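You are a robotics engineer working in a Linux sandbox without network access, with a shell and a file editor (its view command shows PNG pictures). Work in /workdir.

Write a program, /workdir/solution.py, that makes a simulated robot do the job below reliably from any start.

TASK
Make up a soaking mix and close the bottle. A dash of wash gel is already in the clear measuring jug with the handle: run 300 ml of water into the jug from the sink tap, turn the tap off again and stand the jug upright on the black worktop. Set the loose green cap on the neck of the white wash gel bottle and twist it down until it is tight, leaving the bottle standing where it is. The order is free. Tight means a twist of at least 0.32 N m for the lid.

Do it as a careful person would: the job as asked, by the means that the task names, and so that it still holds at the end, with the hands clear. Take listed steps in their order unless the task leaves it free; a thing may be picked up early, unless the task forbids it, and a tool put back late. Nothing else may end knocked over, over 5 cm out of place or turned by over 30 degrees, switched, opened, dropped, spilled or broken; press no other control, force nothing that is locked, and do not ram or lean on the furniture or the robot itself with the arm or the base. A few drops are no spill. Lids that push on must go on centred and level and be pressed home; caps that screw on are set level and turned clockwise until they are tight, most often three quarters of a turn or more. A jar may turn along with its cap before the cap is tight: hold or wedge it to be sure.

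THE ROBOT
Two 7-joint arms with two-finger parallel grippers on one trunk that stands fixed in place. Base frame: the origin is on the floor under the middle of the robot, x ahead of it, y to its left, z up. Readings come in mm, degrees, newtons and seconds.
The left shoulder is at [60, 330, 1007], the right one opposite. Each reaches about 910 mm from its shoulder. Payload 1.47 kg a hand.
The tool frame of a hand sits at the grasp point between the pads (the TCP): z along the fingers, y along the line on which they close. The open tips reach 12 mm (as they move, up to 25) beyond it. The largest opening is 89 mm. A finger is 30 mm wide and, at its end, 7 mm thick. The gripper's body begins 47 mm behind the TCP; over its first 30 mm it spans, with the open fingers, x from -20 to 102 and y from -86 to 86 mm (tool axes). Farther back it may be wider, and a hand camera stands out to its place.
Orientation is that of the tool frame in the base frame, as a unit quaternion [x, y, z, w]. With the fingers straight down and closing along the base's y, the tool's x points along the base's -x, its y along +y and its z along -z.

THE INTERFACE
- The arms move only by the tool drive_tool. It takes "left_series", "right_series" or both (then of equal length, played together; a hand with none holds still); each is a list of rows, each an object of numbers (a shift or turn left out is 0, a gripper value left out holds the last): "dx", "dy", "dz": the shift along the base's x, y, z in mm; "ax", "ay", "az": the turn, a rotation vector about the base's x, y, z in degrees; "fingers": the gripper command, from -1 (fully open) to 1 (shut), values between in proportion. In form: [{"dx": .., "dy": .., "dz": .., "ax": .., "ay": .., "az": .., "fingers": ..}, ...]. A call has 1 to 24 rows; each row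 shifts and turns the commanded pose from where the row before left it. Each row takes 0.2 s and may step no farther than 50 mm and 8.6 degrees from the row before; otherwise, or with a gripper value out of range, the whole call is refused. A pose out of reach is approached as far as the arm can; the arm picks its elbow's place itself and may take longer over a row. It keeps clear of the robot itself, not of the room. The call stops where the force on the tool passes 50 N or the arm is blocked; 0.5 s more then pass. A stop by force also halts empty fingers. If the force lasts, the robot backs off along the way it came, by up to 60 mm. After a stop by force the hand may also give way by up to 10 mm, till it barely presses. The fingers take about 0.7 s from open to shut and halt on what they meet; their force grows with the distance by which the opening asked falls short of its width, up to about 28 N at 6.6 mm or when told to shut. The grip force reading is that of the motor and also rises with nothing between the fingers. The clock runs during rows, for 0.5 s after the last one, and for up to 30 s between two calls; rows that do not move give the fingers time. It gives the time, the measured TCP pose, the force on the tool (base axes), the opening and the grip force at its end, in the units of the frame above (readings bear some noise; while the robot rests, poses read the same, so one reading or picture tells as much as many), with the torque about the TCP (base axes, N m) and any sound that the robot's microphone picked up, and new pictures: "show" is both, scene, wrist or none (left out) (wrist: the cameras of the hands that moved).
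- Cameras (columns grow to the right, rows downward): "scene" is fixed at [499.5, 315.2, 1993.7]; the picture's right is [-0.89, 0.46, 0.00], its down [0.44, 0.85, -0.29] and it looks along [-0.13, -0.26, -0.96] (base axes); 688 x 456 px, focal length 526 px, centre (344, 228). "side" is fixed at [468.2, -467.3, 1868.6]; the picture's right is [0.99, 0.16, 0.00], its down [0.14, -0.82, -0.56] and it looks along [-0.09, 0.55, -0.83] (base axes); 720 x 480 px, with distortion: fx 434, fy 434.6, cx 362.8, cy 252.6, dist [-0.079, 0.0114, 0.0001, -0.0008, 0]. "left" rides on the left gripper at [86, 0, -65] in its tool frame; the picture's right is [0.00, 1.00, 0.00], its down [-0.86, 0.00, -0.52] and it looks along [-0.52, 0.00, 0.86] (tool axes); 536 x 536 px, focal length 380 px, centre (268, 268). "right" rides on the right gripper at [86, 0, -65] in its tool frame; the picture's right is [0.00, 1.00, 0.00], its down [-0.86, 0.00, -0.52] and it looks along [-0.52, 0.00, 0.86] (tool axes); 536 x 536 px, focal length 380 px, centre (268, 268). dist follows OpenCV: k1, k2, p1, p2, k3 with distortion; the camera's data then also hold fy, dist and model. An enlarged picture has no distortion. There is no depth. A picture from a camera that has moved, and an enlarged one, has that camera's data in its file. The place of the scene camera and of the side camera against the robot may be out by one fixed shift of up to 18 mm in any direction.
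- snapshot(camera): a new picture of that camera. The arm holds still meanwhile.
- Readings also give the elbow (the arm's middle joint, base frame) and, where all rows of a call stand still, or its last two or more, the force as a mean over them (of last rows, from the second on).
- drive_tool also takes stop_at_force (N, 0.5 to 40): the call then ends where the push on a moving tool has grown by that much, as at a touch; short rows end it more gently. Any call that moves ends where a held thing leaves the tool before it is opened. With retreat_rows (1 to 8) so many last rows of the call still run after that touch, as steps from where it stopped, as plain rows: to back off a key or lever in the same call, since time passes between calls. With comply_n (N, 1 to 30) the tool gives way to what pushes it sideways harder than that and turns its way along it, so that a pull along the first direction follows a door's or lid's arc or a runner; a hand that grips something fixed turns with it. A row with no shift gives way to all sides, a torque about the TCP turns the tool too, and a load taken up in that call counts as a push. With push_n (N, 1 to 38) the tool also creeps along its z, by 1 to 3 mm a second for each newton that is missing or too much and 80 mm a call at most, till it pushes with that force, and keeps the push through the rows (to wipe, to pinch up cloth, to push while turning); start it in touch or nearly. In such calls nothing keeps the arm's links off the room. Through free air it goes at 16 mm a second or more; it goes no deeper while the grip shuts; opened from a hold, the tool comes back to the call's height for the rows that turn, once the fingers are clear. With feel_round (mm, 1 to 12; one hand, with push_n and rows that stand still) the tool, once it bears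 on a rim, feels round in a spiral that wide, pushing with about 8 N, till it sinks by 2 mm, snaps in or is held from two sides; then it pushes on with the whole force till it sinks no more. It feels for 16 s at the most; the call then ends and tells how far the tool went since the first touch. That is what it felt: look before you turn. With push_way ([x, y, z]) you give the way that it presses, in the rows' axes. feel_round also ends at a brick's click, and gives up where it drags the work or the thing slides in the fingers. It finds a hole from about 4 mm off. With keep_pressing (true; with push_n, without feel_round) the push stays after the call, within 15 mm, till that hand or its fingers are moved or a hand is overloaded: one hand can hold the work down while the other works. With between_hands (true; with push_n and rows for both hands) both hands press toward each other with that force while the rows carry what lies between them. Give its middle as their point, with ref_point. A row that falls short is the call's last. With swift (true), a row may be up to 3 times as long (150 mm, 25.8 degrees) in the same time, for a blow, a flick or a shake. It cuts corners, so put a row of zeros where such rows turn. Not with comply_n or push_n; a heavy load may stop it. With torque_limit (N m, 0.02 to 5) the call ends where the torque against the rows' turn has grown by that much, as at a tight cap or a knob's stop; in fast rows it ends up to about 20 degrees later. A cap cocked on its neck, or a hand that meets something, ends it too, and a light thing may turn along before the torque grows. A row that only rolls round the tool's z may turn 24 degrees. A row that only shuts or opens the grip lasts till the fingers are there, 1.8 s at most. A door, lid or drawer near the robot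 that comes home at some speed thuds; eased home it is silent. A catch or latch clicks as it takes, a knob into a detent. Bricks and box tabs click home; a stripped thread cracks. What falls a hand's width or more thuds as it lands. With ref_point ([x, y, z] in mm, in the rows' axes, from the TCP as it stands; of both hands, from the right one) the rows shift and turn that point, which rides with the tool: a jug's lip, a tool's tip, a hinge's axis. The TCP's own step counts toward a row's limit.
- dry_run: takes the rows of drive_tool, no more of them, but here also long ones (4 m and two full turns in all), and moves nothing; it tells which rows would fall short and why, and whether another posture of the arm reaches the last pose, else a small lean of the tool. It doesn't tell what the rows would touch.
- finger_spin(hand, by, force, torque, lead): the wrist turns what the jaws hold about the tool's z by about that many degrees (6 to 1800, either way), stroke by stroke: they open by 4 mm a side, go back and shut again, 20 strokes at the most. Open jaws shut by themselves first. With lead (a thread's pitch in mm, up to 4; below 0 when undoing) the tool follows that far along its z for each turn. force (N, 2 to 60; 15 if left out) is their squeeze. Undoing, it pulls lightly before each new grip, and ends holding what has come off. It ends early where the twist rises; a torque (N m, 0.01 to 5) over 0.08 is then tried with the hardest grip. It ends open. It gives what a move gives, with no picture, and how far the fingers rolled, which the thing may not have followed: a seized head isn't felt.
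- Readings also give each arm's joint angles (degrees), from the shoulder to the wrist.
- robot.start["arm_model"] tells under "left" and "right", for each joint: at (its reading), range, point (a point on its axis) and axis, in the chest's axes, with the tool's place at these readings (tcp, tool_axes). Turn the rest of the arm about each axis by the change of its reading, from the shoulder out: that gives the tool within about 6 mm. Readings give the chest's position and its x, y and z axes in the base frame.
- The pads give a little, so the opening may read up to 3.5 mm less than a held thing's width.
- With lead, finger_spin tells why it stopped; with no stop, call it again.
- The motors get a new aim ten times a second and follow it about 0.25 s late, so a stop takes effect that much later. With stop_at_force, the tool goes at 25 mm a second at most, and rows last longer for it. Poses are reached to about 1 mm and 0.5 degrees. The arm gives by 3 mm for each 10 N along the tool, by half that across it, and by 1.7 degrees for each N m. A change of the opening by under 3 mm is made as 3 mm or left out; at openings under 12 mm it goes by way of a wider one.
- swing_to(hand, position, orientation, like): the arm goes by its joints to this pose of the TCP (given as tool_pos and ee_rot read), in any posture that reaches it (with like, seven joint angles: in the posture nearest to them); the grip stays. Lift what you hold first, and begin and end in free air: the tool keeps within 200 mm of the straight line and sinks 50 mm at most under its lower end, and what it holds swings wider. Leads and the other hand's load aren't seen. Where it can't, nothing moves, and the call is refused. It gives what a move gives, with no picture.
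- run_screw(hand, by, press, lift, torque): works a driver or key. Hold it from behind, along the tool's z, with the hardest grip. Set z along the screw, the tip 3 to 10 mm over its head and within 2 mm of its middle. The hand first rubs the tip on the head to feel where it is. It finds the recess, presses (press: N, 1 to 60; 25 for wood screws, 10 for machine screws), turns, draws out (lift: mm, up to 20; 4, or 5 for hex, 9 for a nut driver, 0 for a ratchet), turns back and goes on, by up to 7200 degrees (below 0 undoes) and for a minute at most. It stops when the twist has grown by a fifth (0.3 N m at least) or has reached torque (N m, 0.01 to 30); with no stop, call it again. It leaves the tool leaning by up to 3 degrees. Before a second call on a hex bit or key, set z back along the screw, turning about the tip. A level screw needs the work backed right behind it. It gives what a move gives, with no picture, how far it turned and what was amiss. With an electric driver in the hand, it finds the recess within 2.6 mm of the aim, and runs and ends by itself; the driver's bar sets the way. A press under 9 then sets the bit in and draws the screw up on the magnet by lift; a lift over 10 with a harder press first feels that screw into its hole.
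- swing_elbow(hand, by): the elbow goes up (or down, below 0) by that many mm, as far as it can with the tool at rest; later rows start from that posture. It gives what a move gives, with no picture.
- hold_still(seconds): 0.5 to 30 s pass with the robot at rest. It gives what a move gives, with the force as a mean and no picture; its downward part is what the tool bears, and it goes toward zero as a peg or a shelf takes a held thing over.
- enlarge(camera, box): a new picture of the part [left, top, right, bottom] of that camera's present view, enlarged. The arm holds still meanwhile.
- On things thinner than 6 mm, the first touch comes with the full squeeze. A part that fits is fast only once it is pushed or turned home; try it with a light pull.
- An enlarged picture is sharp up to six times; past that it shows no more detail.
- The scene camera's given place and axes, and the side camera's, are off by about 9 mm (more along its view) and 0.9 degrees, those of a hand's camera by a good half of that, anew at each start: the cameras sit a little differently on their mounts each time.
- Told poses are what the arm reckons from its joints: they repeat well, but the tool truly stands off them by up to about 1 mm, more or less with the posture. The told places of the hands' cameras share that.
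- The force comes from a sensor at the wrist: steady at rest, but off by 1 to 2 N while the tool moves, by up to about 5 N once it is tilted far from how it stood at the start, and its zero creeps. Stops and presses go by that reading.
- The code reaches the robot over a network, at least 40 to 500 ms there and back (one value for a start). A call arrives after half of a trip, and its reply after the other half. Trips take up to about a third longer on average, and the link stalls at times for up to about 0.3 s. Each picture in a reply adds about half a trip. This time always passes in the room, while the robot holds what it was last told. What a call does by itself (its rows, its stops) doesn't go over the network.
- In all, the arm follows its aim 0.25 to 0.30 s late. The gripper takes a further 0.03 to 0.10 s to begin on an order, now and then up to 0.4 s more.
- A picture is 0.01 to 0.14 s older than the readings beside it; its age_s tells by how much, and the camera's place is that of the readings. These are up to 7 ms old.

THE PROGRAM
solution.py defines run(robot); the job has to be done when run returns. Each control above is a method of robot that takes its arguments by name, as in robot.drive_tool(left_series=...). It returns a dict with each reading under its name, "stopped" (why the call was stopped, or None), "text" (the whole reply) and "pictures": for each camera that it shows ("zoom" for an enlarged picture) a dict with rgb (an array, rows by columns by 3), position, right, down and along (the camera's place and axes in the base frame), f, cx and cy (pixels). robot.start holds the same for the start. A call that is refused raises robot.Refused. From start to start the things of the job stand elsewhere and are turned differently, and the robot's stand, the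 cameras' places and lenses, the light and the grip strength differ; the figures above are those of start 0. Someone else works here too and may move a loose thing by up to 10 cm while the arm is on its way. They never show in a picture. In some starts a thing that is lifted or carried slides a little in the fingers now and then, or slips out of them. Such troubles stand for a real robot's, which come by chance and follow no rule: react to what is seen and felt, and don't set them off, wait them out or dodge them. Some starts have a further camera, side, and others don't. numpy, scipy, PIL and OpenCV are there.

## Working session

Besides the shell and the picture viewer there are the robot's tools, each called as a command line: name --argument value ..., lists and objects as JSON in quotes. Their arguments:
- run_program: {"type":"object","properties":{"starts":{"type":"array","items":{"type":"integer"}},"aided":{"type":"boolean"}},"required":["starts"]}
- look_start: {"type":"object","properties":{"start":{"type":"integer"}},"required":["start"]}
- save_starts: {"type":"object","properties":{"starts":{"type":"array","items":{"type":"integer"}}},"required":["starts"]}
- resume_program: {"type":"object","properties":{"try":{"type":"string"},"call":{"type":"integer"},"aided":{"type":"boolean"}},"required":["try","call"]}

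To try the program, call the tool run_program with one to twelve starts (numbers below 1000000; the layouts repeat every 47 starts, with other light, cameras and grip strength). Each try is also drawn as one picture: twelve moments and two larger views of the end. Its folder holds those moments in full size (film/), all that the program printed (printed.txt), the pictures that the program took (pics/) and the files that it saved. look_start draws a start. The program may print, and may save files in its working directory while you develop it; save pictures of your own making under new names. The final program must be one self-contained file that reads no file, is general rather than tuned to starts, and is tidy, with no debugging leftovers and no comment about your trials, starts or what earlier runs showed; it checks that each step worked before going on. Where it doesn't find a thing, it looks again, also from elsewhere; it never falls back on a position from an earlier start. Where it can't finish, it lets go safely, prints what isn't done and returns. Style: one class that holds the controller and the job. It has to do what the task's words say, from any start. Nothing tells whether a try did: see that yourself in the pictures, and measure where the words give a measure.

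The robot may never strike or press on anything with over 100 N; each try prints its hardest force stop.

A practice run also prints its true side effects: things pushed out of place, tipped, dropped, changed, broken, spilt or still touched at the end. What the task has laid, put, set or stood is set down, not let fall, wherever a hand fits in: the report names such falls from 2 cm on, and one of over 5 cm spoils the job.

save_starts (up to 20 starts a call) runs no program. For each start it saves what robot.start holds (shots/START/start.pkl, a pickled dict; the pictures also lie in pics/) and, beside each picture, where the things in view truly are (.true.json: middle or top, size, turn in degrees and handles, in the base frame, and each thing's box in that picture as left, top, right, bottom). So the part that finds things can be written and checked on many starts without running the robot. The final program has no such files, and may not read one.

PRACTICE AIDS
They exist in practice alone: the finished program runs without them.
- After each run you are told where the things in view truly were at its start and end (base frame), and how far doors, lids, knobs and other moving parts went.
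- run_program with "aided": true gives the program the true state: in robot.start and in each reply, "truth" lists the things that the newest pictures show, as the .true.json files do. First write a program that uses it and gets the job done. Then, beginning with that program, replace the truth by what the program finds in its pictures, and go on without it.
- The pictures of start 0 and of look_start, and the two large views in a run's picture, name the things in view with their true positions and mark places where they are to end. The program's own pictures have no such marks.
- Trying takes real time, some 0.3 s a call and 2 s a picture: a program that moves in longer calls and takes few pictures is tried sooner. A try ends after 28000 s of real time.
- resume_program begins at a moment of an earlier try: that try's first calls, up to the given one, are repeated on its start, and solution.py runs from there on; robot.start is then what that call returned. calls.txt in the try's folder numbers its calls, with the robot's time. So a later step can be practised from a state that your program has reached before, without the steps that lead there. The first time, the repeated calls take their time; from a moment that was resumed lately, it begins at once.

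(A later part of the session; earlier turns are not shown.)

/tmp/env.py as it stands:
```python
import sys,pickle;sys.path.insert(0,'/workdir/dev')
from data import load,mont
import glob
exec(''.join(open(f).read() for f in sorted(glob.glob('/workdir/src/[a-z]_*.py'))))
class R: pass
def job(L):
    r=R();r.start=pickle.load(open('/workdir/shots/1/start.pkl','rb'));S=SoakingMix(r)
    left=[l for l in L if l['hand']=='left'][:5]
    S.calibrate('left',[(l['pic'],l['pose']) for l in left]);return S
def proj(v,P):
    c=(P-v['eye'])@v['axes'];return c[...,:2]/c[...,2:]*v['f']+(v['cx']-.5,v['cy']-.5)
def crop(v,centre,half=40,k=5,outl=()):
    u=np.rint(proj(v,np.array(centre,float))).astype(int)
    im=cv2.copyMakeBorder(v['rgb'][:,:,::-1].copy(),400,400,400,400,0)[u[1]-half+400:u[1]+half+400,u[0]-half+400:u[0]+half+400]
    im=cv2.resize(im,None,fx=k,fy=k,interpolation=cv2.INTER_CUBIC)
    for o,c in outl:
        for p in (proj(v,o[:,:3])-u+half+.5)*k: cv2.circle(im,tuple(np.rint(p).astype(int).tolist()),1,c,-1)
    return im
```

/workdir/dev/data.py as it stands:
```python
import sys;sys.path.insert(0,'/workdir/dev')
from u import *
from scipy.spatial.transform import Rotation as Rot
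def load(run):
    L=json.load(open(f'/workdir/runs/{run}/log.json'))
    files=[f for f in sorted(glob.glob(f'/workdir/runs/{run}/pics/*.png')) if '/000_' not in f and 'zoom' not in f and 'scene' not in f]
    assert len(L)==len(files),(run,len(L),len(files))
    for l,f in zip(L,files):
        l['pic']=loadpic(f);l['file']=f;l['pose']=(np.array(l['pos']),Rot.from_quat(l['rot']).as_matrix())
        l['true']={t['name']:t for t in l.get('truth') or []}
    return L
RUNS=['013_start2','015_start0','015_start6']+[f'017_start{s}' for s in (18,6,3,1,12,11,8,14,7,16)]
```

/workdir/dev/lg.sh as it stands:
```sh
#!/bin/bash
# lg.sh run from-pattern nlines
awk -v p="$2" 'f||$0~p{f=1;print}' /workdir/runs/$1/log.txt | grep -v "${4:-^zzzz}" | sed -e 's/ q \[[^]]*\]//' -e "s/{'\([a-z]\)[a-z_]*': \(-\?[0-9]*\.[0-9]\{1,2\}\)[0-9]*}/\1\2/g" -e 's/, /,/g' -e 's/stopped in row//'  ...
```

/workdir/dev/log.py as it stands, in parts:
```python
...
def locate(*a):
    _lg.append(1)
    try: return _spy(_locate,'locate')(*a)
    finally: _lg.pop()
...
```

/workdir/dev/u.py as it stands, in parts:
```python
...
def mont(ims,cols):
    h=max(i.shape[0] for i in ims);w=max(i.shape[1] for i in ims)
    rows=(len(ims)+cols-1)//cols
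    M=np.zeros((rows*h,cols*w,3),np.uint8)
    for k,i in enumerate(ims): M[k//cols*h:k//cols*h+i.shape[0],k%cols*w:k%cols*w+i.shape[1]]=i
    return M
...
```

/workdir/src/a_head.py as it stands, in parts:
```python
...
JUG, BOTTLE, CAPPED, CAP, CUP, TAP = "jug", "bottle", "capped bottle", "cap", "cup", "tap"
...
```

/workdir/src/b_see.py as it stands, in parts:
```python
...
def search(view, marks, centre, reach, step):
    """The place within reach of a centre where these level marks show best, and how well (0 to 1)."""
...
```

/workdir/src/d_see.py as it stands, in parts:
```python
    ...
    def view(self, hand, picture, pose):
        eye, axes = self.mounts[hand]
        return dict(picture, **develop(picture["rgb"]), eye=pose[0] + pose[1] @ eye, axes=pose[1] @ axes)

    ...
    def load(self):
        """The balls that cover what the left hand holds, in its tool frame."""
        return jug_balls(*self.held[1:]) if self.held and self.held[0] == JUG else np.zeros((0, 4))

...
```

```bash
cd /workdir && for s in 47 48 49 50 62 63 64 66 4 54 57 53; do echo -n "$s: "; grep "   gauge" runs/028_start$s/log.txt | awk '{if(NR==1){t0=$5;printf "bias %s |",$7} printf " %.0f:%.0f(%+.0f)",$2,$3,$5-t0}' | awk '{n=split($0,a," ");s="";for(i=1;i<=n;i++) if(i<=7||i>n-7) s=s" "a[i]; else if(i==8) s=s" ..";print s}'; done; grep "   gauge" runs/028_start50/log.txt | tr -s ' ' | tr '\n' ';'
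```

```text
47:  bias 0.4 | 71:0(+0) 76:8(+0) 77:34(-13) 79:50(-12) .. 107:271(-10) 115:288(+4) 120:288(+7) 128:302(-8) 129:306(-10) 136:297(+10) 140:297(+10)
48:  bias -0.2 | 61:0(+0) 65:7(-12) 66:32(-27) 68:43(-29) .. 139:305(-67) 145:290(-73) 149:290(-77) 158:306(-59) 159:308(-60) 165:295(-41) 169:295(-45)
49:  bias -0.1 | 59:0(+0) 63:10(-0) 64:42(-16) 66:54(-16) .. 84:281(-28) 91:288(-11) 95:287(-18) 102:288(-35) 104:300(-42) 109:298(-36) 113:298(-33)
50:  bias -0.9 | 100:0(+0) 105:6(+0) 107:38(-20) 108:53(-17) .. 130:214(+22) 131:216(+33) 134:261(+16) 136:272(+27) 138:281(+39) 148:334(+43) 152:334(+42)
62:  bias 0.8 | 61:0(+0) 64:12(-15) 66:40(-26) 67:56(-32) .. 86:277(-36) 92:287(-17) 96:287(-18) 103:304(-42) 105:312(-44) 110:304(-27) 113:304(-25)
63:  bias 0.1 | 70:0(+0) 74:9(+3) 76:39(-15) 77:52(-17) .. 101:278(-19) 108:280(-9) 112:280(-8) 122:297(-18) 123:302(-17) 129:293(-3) 133:293(-4)
64:  bias 0.6 | 70:0(+0) 75:23(-15) 76:51(-23) 78:68(-20) .. 96:275(-22) 103:283(+4) 108:283(+4) 116:305(-11) 117:314(-12) 123:305(+3) 128:305(+3)
66:  bias -1.0 | 64:0(+0) 68:14(-2) 69:44(-19) 70:61(-23) .. 110:303(-16) 116:288(+4) 120:288(+2) 128:308(-8) 130:310(-8) 135:296(+20) 139:296(+20)
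4:  bias 0.2 | 69:0(+0) 73:7(-2) 75:34(-18) 76:46(-22) .. 98:220(-33) 99:216(-19) 102:230(-13) 103:252(-16) 104:267(-15) 112:300(-3) 116:300(-5)
54:  bias 0.3 | 63:0(+0) 67:10(+2) 68:37(-15) 69:51(-14) .. 91:283(-36) 97:285(-17) 101:285(-18) 108:290(-17) 109:308(-34) 115:296(-10) 119:296(-9)
57:  bias -1.2 | 59:0(+0) 62:16(-9) 63:46(-25) 65:59(-26) .. 82:283(-31) 88:278(-23) 92:278(-24) 100:298(-46) 102:305(-46) 108:300(-17) 111:299(-18)
53:  bias 0.8 | 67:0(+0) 71:12(+10) 72:40(-12) 74:60(-17) .. 92:274(-22) 100:285(-18) 104:284(-13) 113:296(-22) 115:299(-21) 120:296(+3) 125:295(+0)
 gauge 100.0 0.0 tare 69.3 bias -0.9 ; gauge 104.7 6.1 tare 69.3 bias -0.9 ; gauge 106.6 38.1 tare 49.6 bias -0.9 ; gauge 108.5 53.4 tare 52.6 bias -0.9 ; gauge 110.4 68.7 tare 52.6 bias -0.9 ; gauge 112.3 82.2 tare 50.3 bias -0.9 ; gauge 114.2 100.0 tare 46.8 bias -0.9 ; gauge 116.2 112.4 tare 47.7 bias -0.9 ; gauge 118.1 126.6 tare 48.7 bias -0.9 ; gauge 120.0 143.4 tare 74.7 bias -0.9 ; gauge 121.9 158.7 tare 83.9 bias -0.9 ; gauge 123.8 170.6 tare 86.3 bias -0.9 ; gauge 125.7 186.8 tare 84.4 bias -0.9 ; gauge 127.6 200.5 tare 90.0 bias -0.9 ; gauge 129.5 214.3 tare 91.5 bias -0.9 ; gauge 131.4 215.9 tare 102.1 bias -0.9 ; gauge 134.4 261.2 tare 85.3 bias -0.9 ; gauge 136.3 272.5 tare 96.5 bias -0.9 ; gauge 138.2 281.1 tare 108.3 bias -0.9 ; gauge 147.6 333.9 tare 112.6 bias -0.9 ; gauge 152.4 333.5 tare 110.9 bias -0.9 ;
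```

```bash
cd /workdir && dev/lg.sh 028_start66 ">> take_cap" 400 "settled\|locate\|>> \|<< plan" | sed -e "s/('measuring[^)]*),\?//" -e "s/('sink tap[^)]*),\?//" | awk '!/ n=/ || /STOP|thud|g 0/ || NR<22' | cut -c1-150 | head -64
```

```text
 178.0 l n=1 f-0.30 [388.4,117.9,1317.0] F [-0.4,0.7,-0.6] T [-0.13,-0.12,-0.06] g 57.7 0.2 
 181.5 l n=14 [519.4,298.3,1006.4] F [-0.2,-0.3,0.2] T [0.04,-0.04,-0.01] g 57.7 0.0 
 PIC 45 [('wash gel bot',[491.0,144.0,1019.0],153.0,0),('lid',[520.0,300.0,928.0],-90.0,0),('sink tap',[724.0,-333.0,997.0],0
 186.2 l n=13 s6.0 [520.8,301.4,946.4] F [-0.3,0.0,0.3] T [-0.01,-0.04,0.01] g 57.7 0.0 
 187.9 l n=1 f1.0 [520.9,301.5,946.6] F [-0.2,0.1,0.2] T [-0.02,-0.04,0.01] g 37.4 27.5 
 189.6 l n=5 [520.0,301.1,1007.3] F [-0.2,-0.1,0.0] T [0.01,-0.04,-0.01] g 37.4 27.7 
<< take_cap None cpu 0.2 water 296.3
 192.4 l n=11 [464.1,196.5,1199.9] F [-0.1,-0.4,0.3] T [0.06,-0.01,0.0] g 0.0 22.3 STOP 10 the held thing left the tool; the commanded pose is now the
 195.0 l n=10 [519.9,301.3,1008.0] F [-0.2,-0.3,0.5] T [0.04,-0.04,0.01] g 0.0 22.4 
!! set_cap_on RuntimeError('the left hand did not arrive: 10 the held thing left the tool; the commanded pose is now the measured one')
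!! close_bottle RuntimeError('the left hand did not arrive: 10 the held thing left the tool; the commanded pose is now the measured one')
 198.1 l n=12 [386.1,382.2,1316.4] F [0.3,1.2,-1.2] T [-0.14,-0.08,-0.13] g 0.0 22.9 
 PIC 46 []
 201.8 l n=5 [549.6,392.3,1287.2] F [0.2,1.7,-1.0] T [-0.2,-0.07,-0.17] g 0.0 22.3 
 PIC 47 []
 205.6 l n=8 [553.9,137.0,1285.6] F [0.1,1.0,-0.5] T [-0.15,-0.05,-0.1] g 0.0 22.2 
 PIC 48 []
 209.3 l n=5 [390.1,117.8,1316.1] F [-0.6,0.7,-0.8] T [-0.12,-0.14,-0.04] g 0.0 22.5 
 PIC 49 [('wash gel bot',[491.0,144.0,1019.0],153.0,0),]
<< survey {'tap': [738.8,-276.2,0.2],'bottle': [490.7,144.0,0.0],'cup': [620.9,149.4,0.0],'jug': [737.6,322.3,174.0]} cpu 0.6 water 296.3
 212.9 l n=6 [443.7,163.2,1178.0] F [0.2,-0.5,0.2] T [0.05,0.01,-0.01] g 0.0 22.1 
!! set_cap_on RuntimeError('the cap has slipped from the fingers')
!! close_bottle RuntimeError('the cap has slipped from the fingers')
 215.5 l n=9 [386.3,383.6,1316.5] F [0.0,1.3,-0.7] T [-0.16,-0.07,-0.14] g 0.0 22.6 
 PIC 50 []
 219.2 l n=5 [549.7,392.0,1287.8] F [0.4,1.5,-1.2] T [-0.18,-0.07,-0.17] g 0.0 22.5 
 PIC 51 []
 222.8 l n=8 [553.1,137.8,1285.6] F [-0.3,1.3,-0.3] T [-0.18,-0.08,-0.12] g 0.0 23.2 
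 PIC 52 []
 226.5 l n=5 [390.4,117.9,1316.1] F [-0.5,0.9,-0.7] T [-0.16,-0.13,-0.07] g 0.0 22.7 
 PIC 53 [('wash gel bot',[491.0,144.0,1019.0],153.0,0),]
<< survey {'tap': [738.8,-276.2,0.2],'bottle': [490.9,144.4,0.0],'cup': [621.0,149.9,0.0],'cap': [513.0,336.3,0.0],'jug': [737.9,322.1,174.0]} cpu 0.6
 PIC 54 []
<< take_cap None cpu 0.2 water 296.3
 PIC 55 [('wash gel bot',[491.0,144.0,1019.0],153.0,0),('lid',[445.0,164.0,1159.0],11.0,180),('sink tap',[724.0,-333.0,997.0]
 align [-0.3 -0.3 -0.1] 0.71
<< cap_in_hand [ 0.35115487 0.0959958 25.88813783] cpu 0.0 water 296.3
 252.5 l n=20 s2.0 [490.8,145.6,1143.8] F [0.3,0.2,0.7] T [0.01,0.02,0.01] g 37.4 28.3 STOP 6 the force on the tool changed by as much as was asked; t
 258.9 l n=20 s2.0 [489.5,145.7,1143.9] F [0.1,0.1,0.2] T [-0.01,-0.01,0.01] g 37.4 27.8 STOP 7 the force on the tool changed by as much as was asked;
 264.2 l n=20 s2.0 [491.1,144.2,1143.7] F [-0.2,0.0,0.5] T [-0.02,-0.04,0.0] g 37.4 28.0 STOP 6 the force on the tool changed by as much as was asked;
 269.5 l n=20 s2.0 [489.8,144.8,1143.7] F [0.1,-0.2,0.5] T [0.05,-0.01,0.0] g 37.4 28.1 STOP 6 the force on the tool changed by as much as was asked; 
 274.8 l n=20 s2.0 [492.3,144.7,1143.8] F [0.0,0.0,0.2] T [0.0,-0.03,0.01] g 37.4 27.9 STOP 7 the force on the tool changed by as much as was asked; t
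 279.3 l n=20 s2.0 [488.8,146.3,1143.8] F [-0.1,-0.4,0.2] T [0.07,-0.02,0.01] g 37.4 28.4 STOP 7 the force on the tool changed by as much as was asked
 285.5 l n=20 s2.0 [490.7,146.8,1143.7] F [0.0,0.0,0.4] T [0.0,-0.02,0.0] g 37.4 28.1 STOP 7 the force on the tool changed by as much as was asked; th
 292.5 l n=20 s2.0 [488.1,144.7,1143.9] F [0.2,0.1,0.5] T [0.02,0.0,0.02] g 37.4 27.8 STOP 7 the force on the tool changed by as much as was asked; th
 298.4 l n=20 s2.0 [491.8,145.7,1143.8] F [0.1,0.1,0.3] T [-0.01,-0.02,0.0] g 37.4 27.4 STOP 6 the force on the tool changed by as much as was asked; 
 301.9 l n=20 s2.0 [490.1,143.7,1143.8] F [-0.1,-0.3,0.8] T [0.01,-0.03,-0.01] g 37.4 28.6 STOP 6 the force on the tool changed by as much as was aske
 305.6 l n=20 s2.0 [488.9,146.8,1143.9] F [0.0,0.1,0.5] T [0.0,-0.03,0.0] g 37.4 27.5 STOP 7 the force on the tool changed by as much as was asked; th
 311.0 l n=20 s2.0 [487.5,145.8,1144.0] F [-0.2,0.1,0.7] T [0.0,-0.04,0.0] g 37.4 27.7 STOP 6 the force on the tool changed by as much as was asked; t
<< feel_for_neck -0.11067443145907419 cpu 0.2 water 296.3
 321.0 l n=24 s3.0 [477.1,322.6,946.6] F [-0.2,-0.3,0.5] T [0.01,-0.02,0.0] g 36.3 28.1 STOP 19 the force on the tool changed by as much as was asked;
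<< set_down None cpu 0.1 water 296.3
!! set_cap_on RuntimeError('the cap does not go over the neck')
!! close_bottle RuntimeError('the cap does not go over the neck')
 PIC 56 [('wash gel bot',[491.0,144.0,1019.0],153.0,0),('lid',[477.0,322.0,928.0],
 PIC 57 [('wash gel bot',[491.0,144.0,1019.0],153.0,0),('lid',[477.0,322.0,928.0],
 PIC 58 [('wash gel bot',[491.0,144.0,1019.0],153.0,0),('lid',[477.0,322.0,928.0],
 PIC 59 [('wash gel bot',[491.0,144.0,1019.0],153.0,0),]
<< survey {'tap': [738.8,-276.2,0.2],'bottle': [491.1,144.1,0.0],'cup': [621.2,149.4,0.0],'cap': [477.8,323.0,0.0],'jug': [737.2,322.2,174.0]} cpu 0.6
 PIC 60 [('wash gel bot',[491.0,144.0,1019.0],153.0,0),('lid',[477.0,322.0,928.0],25.0,180),('sink tap',[724.0,-333.0,997.0],
<< take_cap None cpu 0.2 water 296.3
 PIC 61 [('wash gel bot',[491.0,144.0,1019.0],153.0,0),('lid',[445.0,163.0,1158.0],2.0,180),('sink tap',[724.0,-333.0,997.0],
 align [-0.3 0.9 -0.1] 0.70
<< cap_in_hand [-0.18474519 0.16511829 26.32297026] cpu 0.0 water 296.3
```

```bash
cd /workdir && for s in 66 53; do echo == $s; grep -E "PIC|left the tool;|feel_for_neck |cap_in_hand |jug_slide |!! (close|fill)|thud|<< set_down" runs/028_start$s/log.txt | grep -v ">>" | python3 -c "
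import sys,re
last=None
for l in sys.stdin:
    if 'PIC' in l:
        m=re.search(r\"\('lid', (.*?)\)\",l)
        if m and m[1]!=last: print('   lid',m[1]);last=m[1]
    else: print(re.sub(r' F \[.*?q \[.*?\]','',l.strip())[:130])
"; done; grep -n "left the tool" -B1 runs/028_start66/calls.txt | head; ls runs/028_start50/pics | wc -l; python3 - <<'E'
exec(open('/tmp/env.py').read())
ims=[]
for run,ts in (('028_start50',(104.7,106.6,118.1,123.8,131.4,138.2)),('028_start47',(77,101,107,115,128,129))):
    L=load(run)
    for t in ts:
        l=min(L,key=lambda l:abs(l['time']-t));im=l['pic']['rgb'][200:530,50:350,::-1].copy();cv2.putText(im,'%.0f'%l['time'],(5,20),0,.6,(0,255,255));ims.append(im)
cv2.imwrite('/tmp/m.png',mont(ims,6))
E
```

```text
== 66
   lid [520.0, 300.0, 928.0], -90.0, 0
<< jug_slide 1.2547165476973134 cpu 0.0 water 0.0
<< jug_slide 1.3065966402567273 cpu 0.0 water 0.0
<< set_down None cpu 0.2 water 296.3
192.4 l n=11   [464.1, 196.5, 1199.9]  STOP stopped in row 10 (left hand): the held thing left the tool; the commanded pose is now
!! set_cap_on RuntimeError('the left hand did not arrive: stopped in row 10 (left hand): the held thing left the tool; the command
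!! close_bottle RuntimeError('the left hand did not arrive: stopped in row 10 (left hand): the held thing left the tool; the comma
!! close_bottle RuntimeError('the cap has slipped from the fingers')
   lid [445.0, 164.0, 1159.0], 11.0, 180
<< cap_in_hand [ 0.35115487  0.0959958  25.88813783] cpu 0.0 water 296.3
<< feel_for_neck -0.11067443145907419 cpu 0.2 water 296.3
<< set_down None cpu 0.1 water 296.3
!! close_bottle RuntimeError('the cap does not go over the neck')
   lid [477.0, 322.0, 928.0], 25.0, 180
   lid [445.0, 163.0, 1158.0], 2.0, 180
<< cap_in_hand [-0.18474519  0.16511829 26.32297026] cpu 0.0 water 296.3
<< feel_for_neck -0.5770297383346588 cpu 0.3 water 296.3
<< set_down None cpu 0.1 water 296.3
!! close_bottle RuntimeError('the cap does not go over the neck')
   lid [477.0, 323.0, 928.0], 24.0, 180
467.6 l n=11   [456.2, 217.7, 1199.7]  STOP stopped in row 10 (left hand): the held thing left the tool; the commanded pose is now
!! set_cap_on RuntimeError('the left hand did not arrive: stopped in row 10 (left hand): the held thing left the tool; the command
!! close_bottle RuntimeError('the left hand did not arrive: stopped in row 10 (left hand): the held thing left the tool; the comma
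   lid [465.0, 259.0, 928.0], 16.0, 180
!! close_bottle RuntimeError('the cap has slipped from the fingers')
   lid [444.0, 163.0, 1158.0], 23.0, 180
<< cap_in_hand [-0.15868609  0.06392373 26.50460361] cpu 0.0 water 296.3
<< feel_for_neck -0.0959488428993609 cpu 0.2 water 296.3
<< set_down None cpu 0.1 water 296.3
!! close_bottle RuntimeError('the cap does not go over the neck')
   lid [445.0, 163.0, 1157.0], 28.0, 180
<< cap_in_hand [-1.12801834e-01 -1.03257555e-02  2.69309823e+01] cpu 0.0 water 296.3
<< feel_for_neck -0.26884726517982926 cpu 0.2 water 296.3
<< set_down None cpu 0.1 water 296.3
!! close_bottle RuntimeError('the cap does not go over the neck')
== 53
   lid [570.0, 400.0, 928.0], -90.0, 0
<< jug_slide 2.474695012133607 cpu 0.0 water 0.0
<< jug_slide 2.8150007839606985 cpu 0.0 water 0.0
<< set_down None cpu 0.1 water 295.3
<< set_down None cpu 0.0 water 295.3
!! close_bottle RuntimeError('the cap does not go over the neck')
   lid [454.0, 386.0, 928.0], -120.0, 0
   lid [652.0, 407.0, 1157.0], -120.0, 0
<< cap_in_hand [-10.62267688  -0.10075097  29.62973058] cpu 0.0 water 295.3
<< feel_for_neck 9.242842337651382 cpu 0.0 water 295.3
   lid [697.0, 415.0, 1116.0], -120.0, 0
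   lid [701.0, 420.0, 1114.0], 14.0, 0
   lid [701.0, 421.0, 1114.0], -47.0, 0
112
```

View /tmp/m.png

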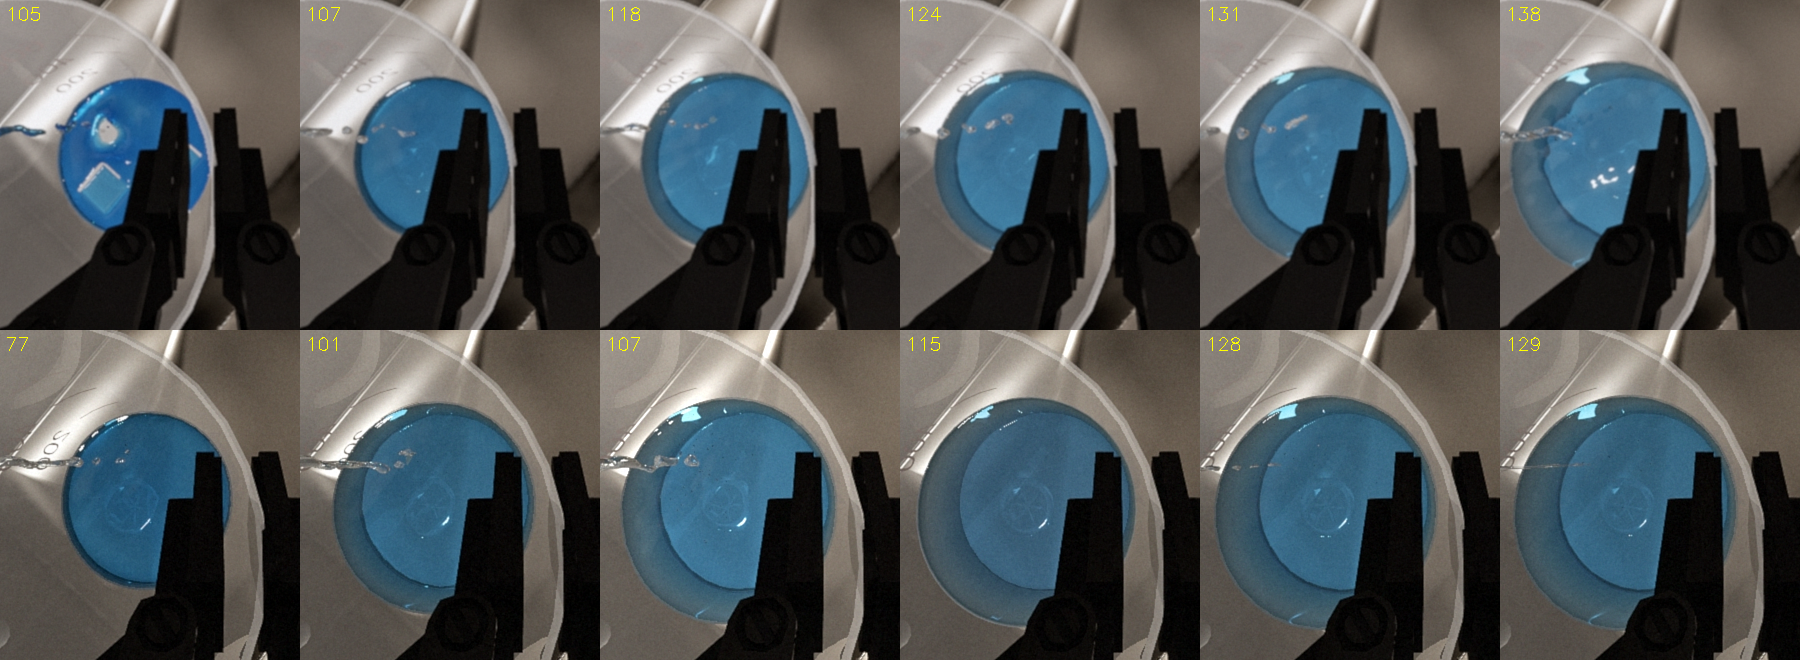

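```bash
cd /workdir && python3 - <<'E'
exec(open('/tmp/env.py').read())
ims=[]
L=load('028_start66');S=job(L)
for i in (45,54,60,55,56,57,50,51):
    l=L[i];v=S.view('left',l['pic'],l['pose'])
    c={45:(520,300,936),54:(513,336,936),60:(477,322,936),55:(445,164,1165),56:(477,322,936),57:(477,322,936),50:(513,336,936),51:(513,336,936)}[i]
    far=v['eye'][2]-c[2]>250
    im=crop(v,c,30 if far else 90,12 if far else 4);cv2.putText(im,str(i),(5,20),0,.7,(0,255,255));ims.append(cv2.resize(im,(360,360),interpolation=cv2.INTER_AREA))
for run in ('028_start48','028_start50','028_start63','028_start53'):
    L=load(run);S=job(L);l=[l for l in L if l['hand']=='left' and 56<l['gap']<59][0];v=S.view('left',l['pic'],l['pose'])
    p,sh=locate(v,CAP);ims.append(cv2.resize(crop(v,(*p[:2],936),90,4),(360,360),interpolation=cv2.INTER_AREA))
cv2.imwrite('/tmp/m.png',mont(ims,4))
E
dev/lg.sh 028_start53 ">> set_cap_on" 22 "settled\|>> " | cut -c1-140
```

```text
<< plan_stand (array([452.76867772,384.91713072,-29.66933763]),(array([451.75411155,384.83059458,95 cpu 0.0 water 295.3
 175.1 l n=5 [452.3,384.7,981.6] F [0.3,-0.4,-0.1] T [0.07,0.04,0.0] g 37.2 27.7 
 179.4 l n=23 s3.0 [452.8,385.4,950.5] F [0.1,-0.4,0.2] T [0.06,0.04,0.0] g 37.2 28.0 STOP 18 the force on the tool changed by as much as wa
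 180.5 l n=1 f-0.33 [452.8,385.4,950.4] F [0.2,-0.4,0.3] T [0.05,0.05,0.0] g 59.2 0.0 
 182.2 l n=5 [452.4,385.3,1016.0] F [0.1,-0.1,0.1] T [0.02,0.02,-0.02] g 59.2 0.1 
<< set_down None cpu 0.0 water 295.3
!! set_cap_on RuntimeError('the cap does not go over the neck')
!! close_bottle RuntimeError('the cap does not go over the neck')
 185.1 l n=10 [386.2,381.6,1317.1] F [0.6,-0.2,-0.4] T [0.03,0.04,0.0] g 59.2 0.1 
 PIC 40 [('measuring ju',[472.0,555.0,985.0],28.0,0),('wash gel bot',[699.0,413.0,1019.0],37.0,0),('lid',[454.0,386.0,928.0],-120.0,0),('sin
 188.9 l n=5 [549.5,392.5,1287.8] F [1.0,-0.2,-0.6] T [0.02,0.07,0.01] g 59.2 0.1 
 PIC 41 [('measuring ju',[472.0,555.0,985.0],28.0,0),('wash gel bot',[699.0,413.0,1019.0],37.0,0),('lid',[454.0,386.0,928.0],-120.0,0),('sin
 192.9 l n=8 [553.2,136.8,1284.7] F [0.3,0.3,-0.9] T [-0.07,-0.03,-0.05] g 59.2 0.1 
 PIC 42 [('measuring ju',[472.0,555.0,985.0],28.0,0),('wash gel bot',[699.0,413.0,1019.0],37.0,0),('sink tap',[774.0,-233.0,997.0],-0.0,None
 196.7 l n=5 [390.2,117.1,1316.9] F [0.6,0.4,-0.3] T [-0.06,0.06,-0.07] g 59.2 0.1 
 PIC 43 [('measuring ju',[472.0,555.0,985.0],28.0,0),('wash gel bot',[699.0,413.0,1019.0],37.0,0),('sink tap',[774.0,-233.0,997.0],-0.0,None
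 locate jug [456.5 545.4 0. ] 0.91
 locate cup [755.6 213.7 0. ] 0.52
 locate cap [457.4 385.6 0. ] 0.96
 locate bottle [280. 541.8 0. ] 0.38
 locate cup [754.3 214.6 0. ] 0.75
 locate cap [456.8 385.7 0. ] 0.99
```

View /tmp/m.png

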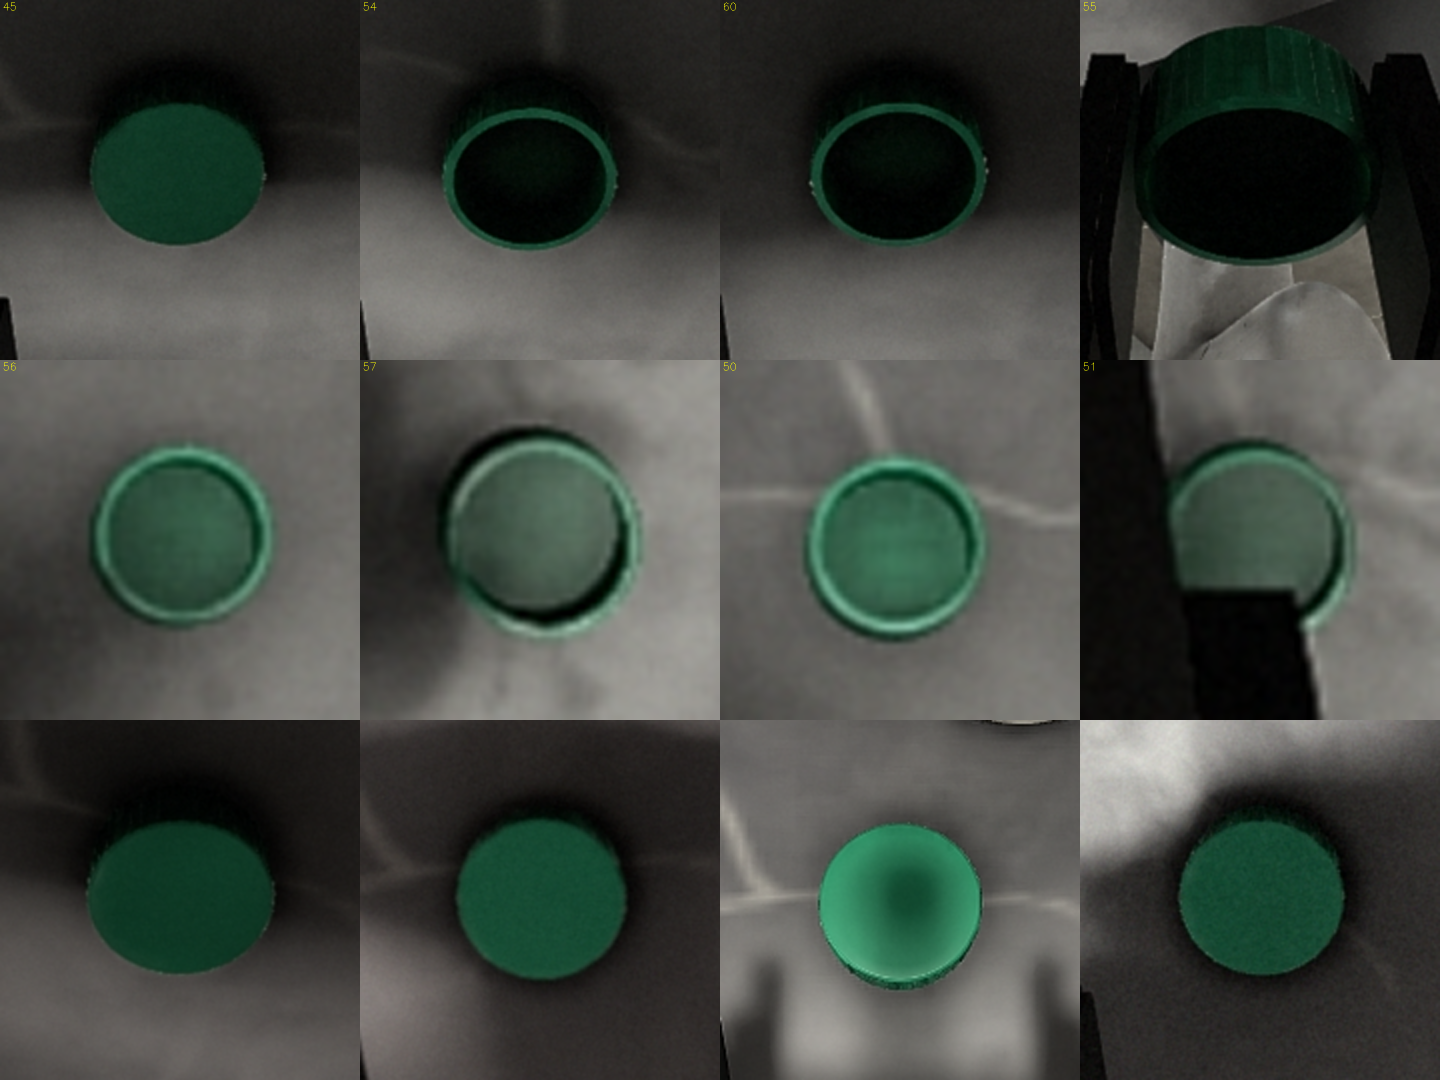

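```bash
cd /workdir && wc -l src/*.py && cat src/a_head.py
```

```text
  213 src/a_head.py
  162 src/b_see.py
  234 src/c_ctrl.py
  167 src/d_see.py
  132 src/e_jug.py
  310 src/f_cap.py
    4 src/z_run.py
 1222 total
"""Runs 300 ml of tap water into the measuring jug and screws the cap onto the wash gel bottle.

Lengths are in mm, angles in degrees, forces in N and torques in N m. A pose is a pair (place, axes).
"""
import itertools
import time

import cv2
import numpy as np
from scipy.spatial.transform import Rotation

LEFT, RIGHT = "left", "right"
JUG, BOTTLE, CAPPED, CAP, CUP, TAP = "jug", "bottle", "capped bottle", "cap", "cup", "tap"
UP = np.array([0.0, 0.0, 1.0])

# The job.
WATER, WATER_TOLERANCE, WATER_WEIGHT = 300.0, 8.0, 0.00981
TIGHT = 0.32
ATTEMPTS = 8
CARRY_HEIGHT = 32.0

# Capping: tilts of the hand, openings that hold the cap, and the opening that lets go of it. A bottle that only the
# worktop holds gets a part of the thread's three quarters of a turn from the fingers, and the rest from the palm.
CAP_TILTS, CAP_WIDTHS, CAP_RELEASE = (0, 15, 25, 35, 45), (34, 42), 52
FREE_TURN, PALM_PUSH = 225.0, 45.5

# The robot: the widest opening, how far the arm gives for each newton and how far it may give at rest, and in the
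# tool frame the place of the force sensor and a hand camera's place and axes (right, down, along).
OPEN, GIVE, MOST_GIVE = 88.8, 0.85, 35.0
SENSOR_PLACE = np.array([0.0, 0.0, -165.0])
CAMERA_PLACE = np.array([86.0, 0.0, -65.0])
CAMERA_AXES = np.array([[0.0, 1.0, 0.0], [-0.856, 0.0, -0.517], [-0.517, 0.0, 0.856]]).T

# The arm: the least bend of the elbow in a plan and in a move, the wrist's place behind and beside the TCP and its
# easy reach, and balls that cover the forearm (from the wrist toward the elbow, sideways, radius).
PLANNED_BEND, LEAST_BEND = 42.0, 28.0
WRIST_BEHIND, WRIST_BESIDE, WRIST_REACH = 247.0, 76.0, 628.0
FOREARM = np.array([(along, 0, 50) for along in range(0, 343, 57)] + [(along, 50, 50) for along in (0, 60, 120)])

# In the tool frame: the middle of the palm's edge, and the edges of an open finger that the hand's camera sees.
PALM_EDGE = np.array([-19.0, 0.0, -47.0])
FINGER_EDGES = np.array([((-14.7, 44.4, -22), (-14.7, 44.4, 7)), ((-9, 44.5, 11.4), (10, 44.5, 11.4)),
                         ((14, 47, 11.9), (14, 50.5, 11.9)), ((15, 51.7, 9), (15, 51.7, 1)),
                         ((15, 52.25, -3.5), (15, 52.7, -14))])

# The least heights of the ways between two poses.
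DETOURS = (0, 1200, 1290, 1380)

# Where the hand cameras look from (eye, target and facing), in rounds; a later round is for what is still missing.
SINK_VIEWS = [[((470, -260, 1430), (600, -230, 920), 0), ((560, -400, 1420), (690, -240, 920), 15)],
              [((430, -150, 1430), (640, -260, 920), 0), ((430, -420, 1430), (620, -300, 920), 25)]]
WORKTOP_VIEWS = [[((420, 380, 1420), (450, 390, 920), 0), ((580, 390, 1390), (630, 400, 920), 0),
                  ((580, 130, 1390), (630, 100, 920), -20), ((420, 110, 1420), (450, 80, 920), -20)],
                 [((450, 0, 1400), (540, -60, 920), -40), ((600, 260, 1380), (790, 250, 920), 0),
                  ((380, 250, 1420), (390, 250, 920), 0), ((420, 540, 1410), (450, 620, 920), 20),
                  ((570, 520, 1380), (700, 620, 920), 20)]]
PARKING = {LEFT: WORKTOP_VIEWS[0][0], RIGHT: SINK_VIEWS[0][1]}

# The loose things: radii, and heights above the floor as they stand on the worktop.
WORKTOP = 920.0
JUG_RADIUS, JUG_TOP, JUG_SLOPE, GEL_LEVEL = 52.5, 1050.0, 0.061, 925.0
JUG_HANDLE = [((55, 0, 1030), (90, 0, 1030), 8), ((90, 0, 1030), (90, 0, 955), 8)]
BOTTLE_RADIUS, BOTTLE_SHOULDER, COLLAR_RADIUS, COLLAR_TOP = 33.0, 1050.0, 18.0, 1100.0
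MOUTH_RADIUS, NECK_RADIUS, NECK_TOP, CAPPED_TOP = 14.6, 15.4, 1118.0, 1123.0
CAP_RADIUS, CAP_HEIGHT, CAP_OVERLAP = 19.0, 16.0, 9.5
CUP_RADIUS, CUP_TOP = 30.0, 990.0

# The sink unit in its own frame: the origin is on the floor under the tap, and x points to the back wall.
SINK_TOP, SINK, BASIN = 922.0, (-367, 99, -282, 184), (-335, -61, -245, 147)
SPOUT = (-217, -22, 1124)
LEVER_PIVOT, LEVER_GRIP = (0, -59, 992), (-69, -59, 1008)
LEVER_GRIP_AXES = Rotation.from_euler("yx", (30, -120), degrees=True).as_matrix()
TAP_BEND = [(-108.5 * (1 - np.cos(a)), -11 * (1 - np.cos(a)), 1130 + 104 * np.sin(a)) for a in np.linspace(0, np.pi, 7)]
TAP_RODS = [((0, 0, 920), (0, 0, 1030), 22), ((0, 0, 1030), TAP_BEND[0], 12), ((0, 0, 992), (0, -52, 992), 20),
            ((0, -59, 1000), (-83, -59, 1008), 12)] + [(a, b, 12) for a, b in zip(TAP_BEND, TAP_BEND[1:])]
SOAP_DISH, SOAP_RADIUS = (20, -155, 990), 62.0
WORKTOP_FRONT, BACK_WALL, SIDE_WALL, SHELF_FRONT, SHELF_BOTTOM = -460.0, 109.0, -394.0, -131.0, 1560.0
STANDS = [(x, y, 0) for x in range(-340, 1, 40) for y in range(360, 881, 40)]


def unit(v):
    v = np.asarray(v, float)
    return v / np.maximum(np.linalg.norm(v, axis=-1, keepdims=True), 1e-9)


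def heading(angle):
    """The level unit vector (or vectors) at this azimuth."""
    a = np.radians(angle)
    return np.stack([np.cos(a), np.sin(a), np.zeros_like(a)], -1)


def azimuth(v):
    return float(np.degrees(np.arctan2(v[1], v[0])))


def wrap(angle):
    return (angle + 180) % 360 - 180


def turn(vector):
    """The rotation matrix of a rotation vector."""
    return cv2.Rodrigues(np.radians(np.asarray(vector, float)))[0]


def turn_between(start, end):
    """The rotation vector that takes one orientation to another."""
    return Rotation.from_matrix(end @ start.T).as_rotvec(degrees=True)


def placed(points, place):
    """Points of a thing's own frame in the base frame; the place is x, y and the turn about the vertical."""
    return np.asarray(points, float) @ turn(UP * place[2]).T + (place[0], place[1], 0)


def pose_of(place):
    return np.r_[place[:2], 0.0], turn(UP * place[2])


def shifted(pose, by):
    return pose[0] + by, pose[1]


def backed(pose, by):
    """The pose drawn back along its fingers."""
    return shifted(pose, -by * pose[1][:, 2])


def swivelled(pose, centre, rotation):
    """The pose after a turn about a point."""
    return centre + turn(rotation) @ (pose[0] - centre), turn(rotation) @ pose[1]


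def leaning(facing, tilt):
    """A tool that points down with its camera on the side `facing`, its tips swung that way by `tilt`."""
    return turn(UP * facing) @ turn((0, -tilt, 0)) @ np.diag([1.0, -1.0, -1.0])


def tilt_of(pose):
    return float(np.degrees(np.arctan2(pose[1][2, 0], -pose[1][2, 2])))


def looking(eye, target, facing):
    """The tool pose that has its camera at `eye`, aimed at `target`, with the picture's top toward `facing`."""
    along = unit(np.subtract(target, eye))
    down = unit(along * (along @ heading(facing)) - heading(facing))
    axes = np.array([np.cross(down, along), down, along]).T @ CAMERA_AXES.T
    return np.asarray(eye, float) - axes @ CAMERA_PLACE, axes


def glide(start, end, long_way=False, step=35.0, swivel=7.0):
    """The poses on the straight way to another pose; a turn about the vertical keeps a held thing level."""
    (p0, a0), (p1, a1) = start, end
    twist = wrap(2 * azimuth(Rotation.from_matrix(a1 @ a0.T).as_quat()[:1:-1]))
    swing = turn_between(a0, turn(-UP * twist) @ a1)
    if long_way:
        twist -= np.copysign(360.0, twist)
    n = int(max(np.linalg.norm(p1 - p0) / step, np.hypot(np.linalg.norm(swing), twist) / swivel)) + 1
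    return [(p0 + (p1 - p0) * t, turn(UP * twist * t) @ turn(swing * t) @ a0) for t in np.arange(1, n + 1) / n]


def rows_apart(start, end):
    """The distance between two poses, in the longest steps that a row may take with some margin."""
    return max(np.linalg.norm(end[0] - start[0]) / 44, np.linalg.norm(turn_between(start[1], end[1])) / 8)


def thinned(poses):
    """The way from the first pose through the others, in steps that are neither too long nor needlessly short."""
    way = poses[:1]
    for pose, following in zip(poses[1:], poses[2:] + [None]):
        if following is None or rows_apart(way[-1], following) > 1:
            way += [pose] if rows_apart(way[-1], pose) <= 1 else glide(way[-1], pose)
    return way[1:]


def tip_depth(gap):
    """How far the finger tips reach past the TCP at this opening."""
    return np.sqrt(55.0 ** 2 - (gap / 2 - 9) ** 2) - 30.2


def hand_balls(gap):
    """Balls (x, y, z, radius) in the tool frame that cover the hand at this opening."""
    tip = tip_depth(gap)
    balls = [(93, 0, -82, 22), (62, 0, -106, 13), (-38, 0, -102, 25), (0, 0, -70, 28), (0, 0, -170, 52),
             (0, 0, -215, 46), (0, 0, -252, 46)]
    for side in (-1, 1):
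        for x in (-10, 10):
            balls.append((x, side * (gap / 2 + 3.5), tip - 6, 6))
            balls += [(x, side * (gap / 2 + 6.5), tip - back, 7.5) for back in (19, 31, 43)]
        balls += [(0, side * (gap / 2 + 12), tip - 56, 15), (0, side * (42 + 0.38 * gap), -46 - 0.25 * gap, 13),
                  (0, side * 30, -70, 29), (0, side * 26, -100, 34), (0, side * 20, -128, 40)]
    return np.array(balls, float)


def surface_radius(level):
    """The radius of the liquid's surface where it has this height in the standing jug."""
    return JUG_RADIUS - (JUG_TOP - level) * JUG_SLOPE


def water_at(level):
    """The ml of water that raise the surface from the gel's level to this one."""
    return np.pi * (surface_radius(level) ** 3 - surface_radius(GEL_LEVEL) ** 3) / (3000 * JUG_SLOPE)


def level_of(water):
    levels = np.arange(WORKTOP, JUG_TOP)
    return np.interp(water, water_at(levels), levels)


def jug_balls(place, grip):
    """Balls in the tool frame that cover the jug standing at `place` in a hand at the pose `grip`."""
    points = [heading(a) * (32 + z / 14) + UP * (WORKTOP + z) for a in range(0, 360, 45) for z in (15, 48, 82, 115)]
    points += [(85, 0, z) for z in (960, 985, 1010, 1030)]
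    return np.c_[(placed(points, place) - grip[0]) @ grip[1], np.full(len(points), 15.0)]
```

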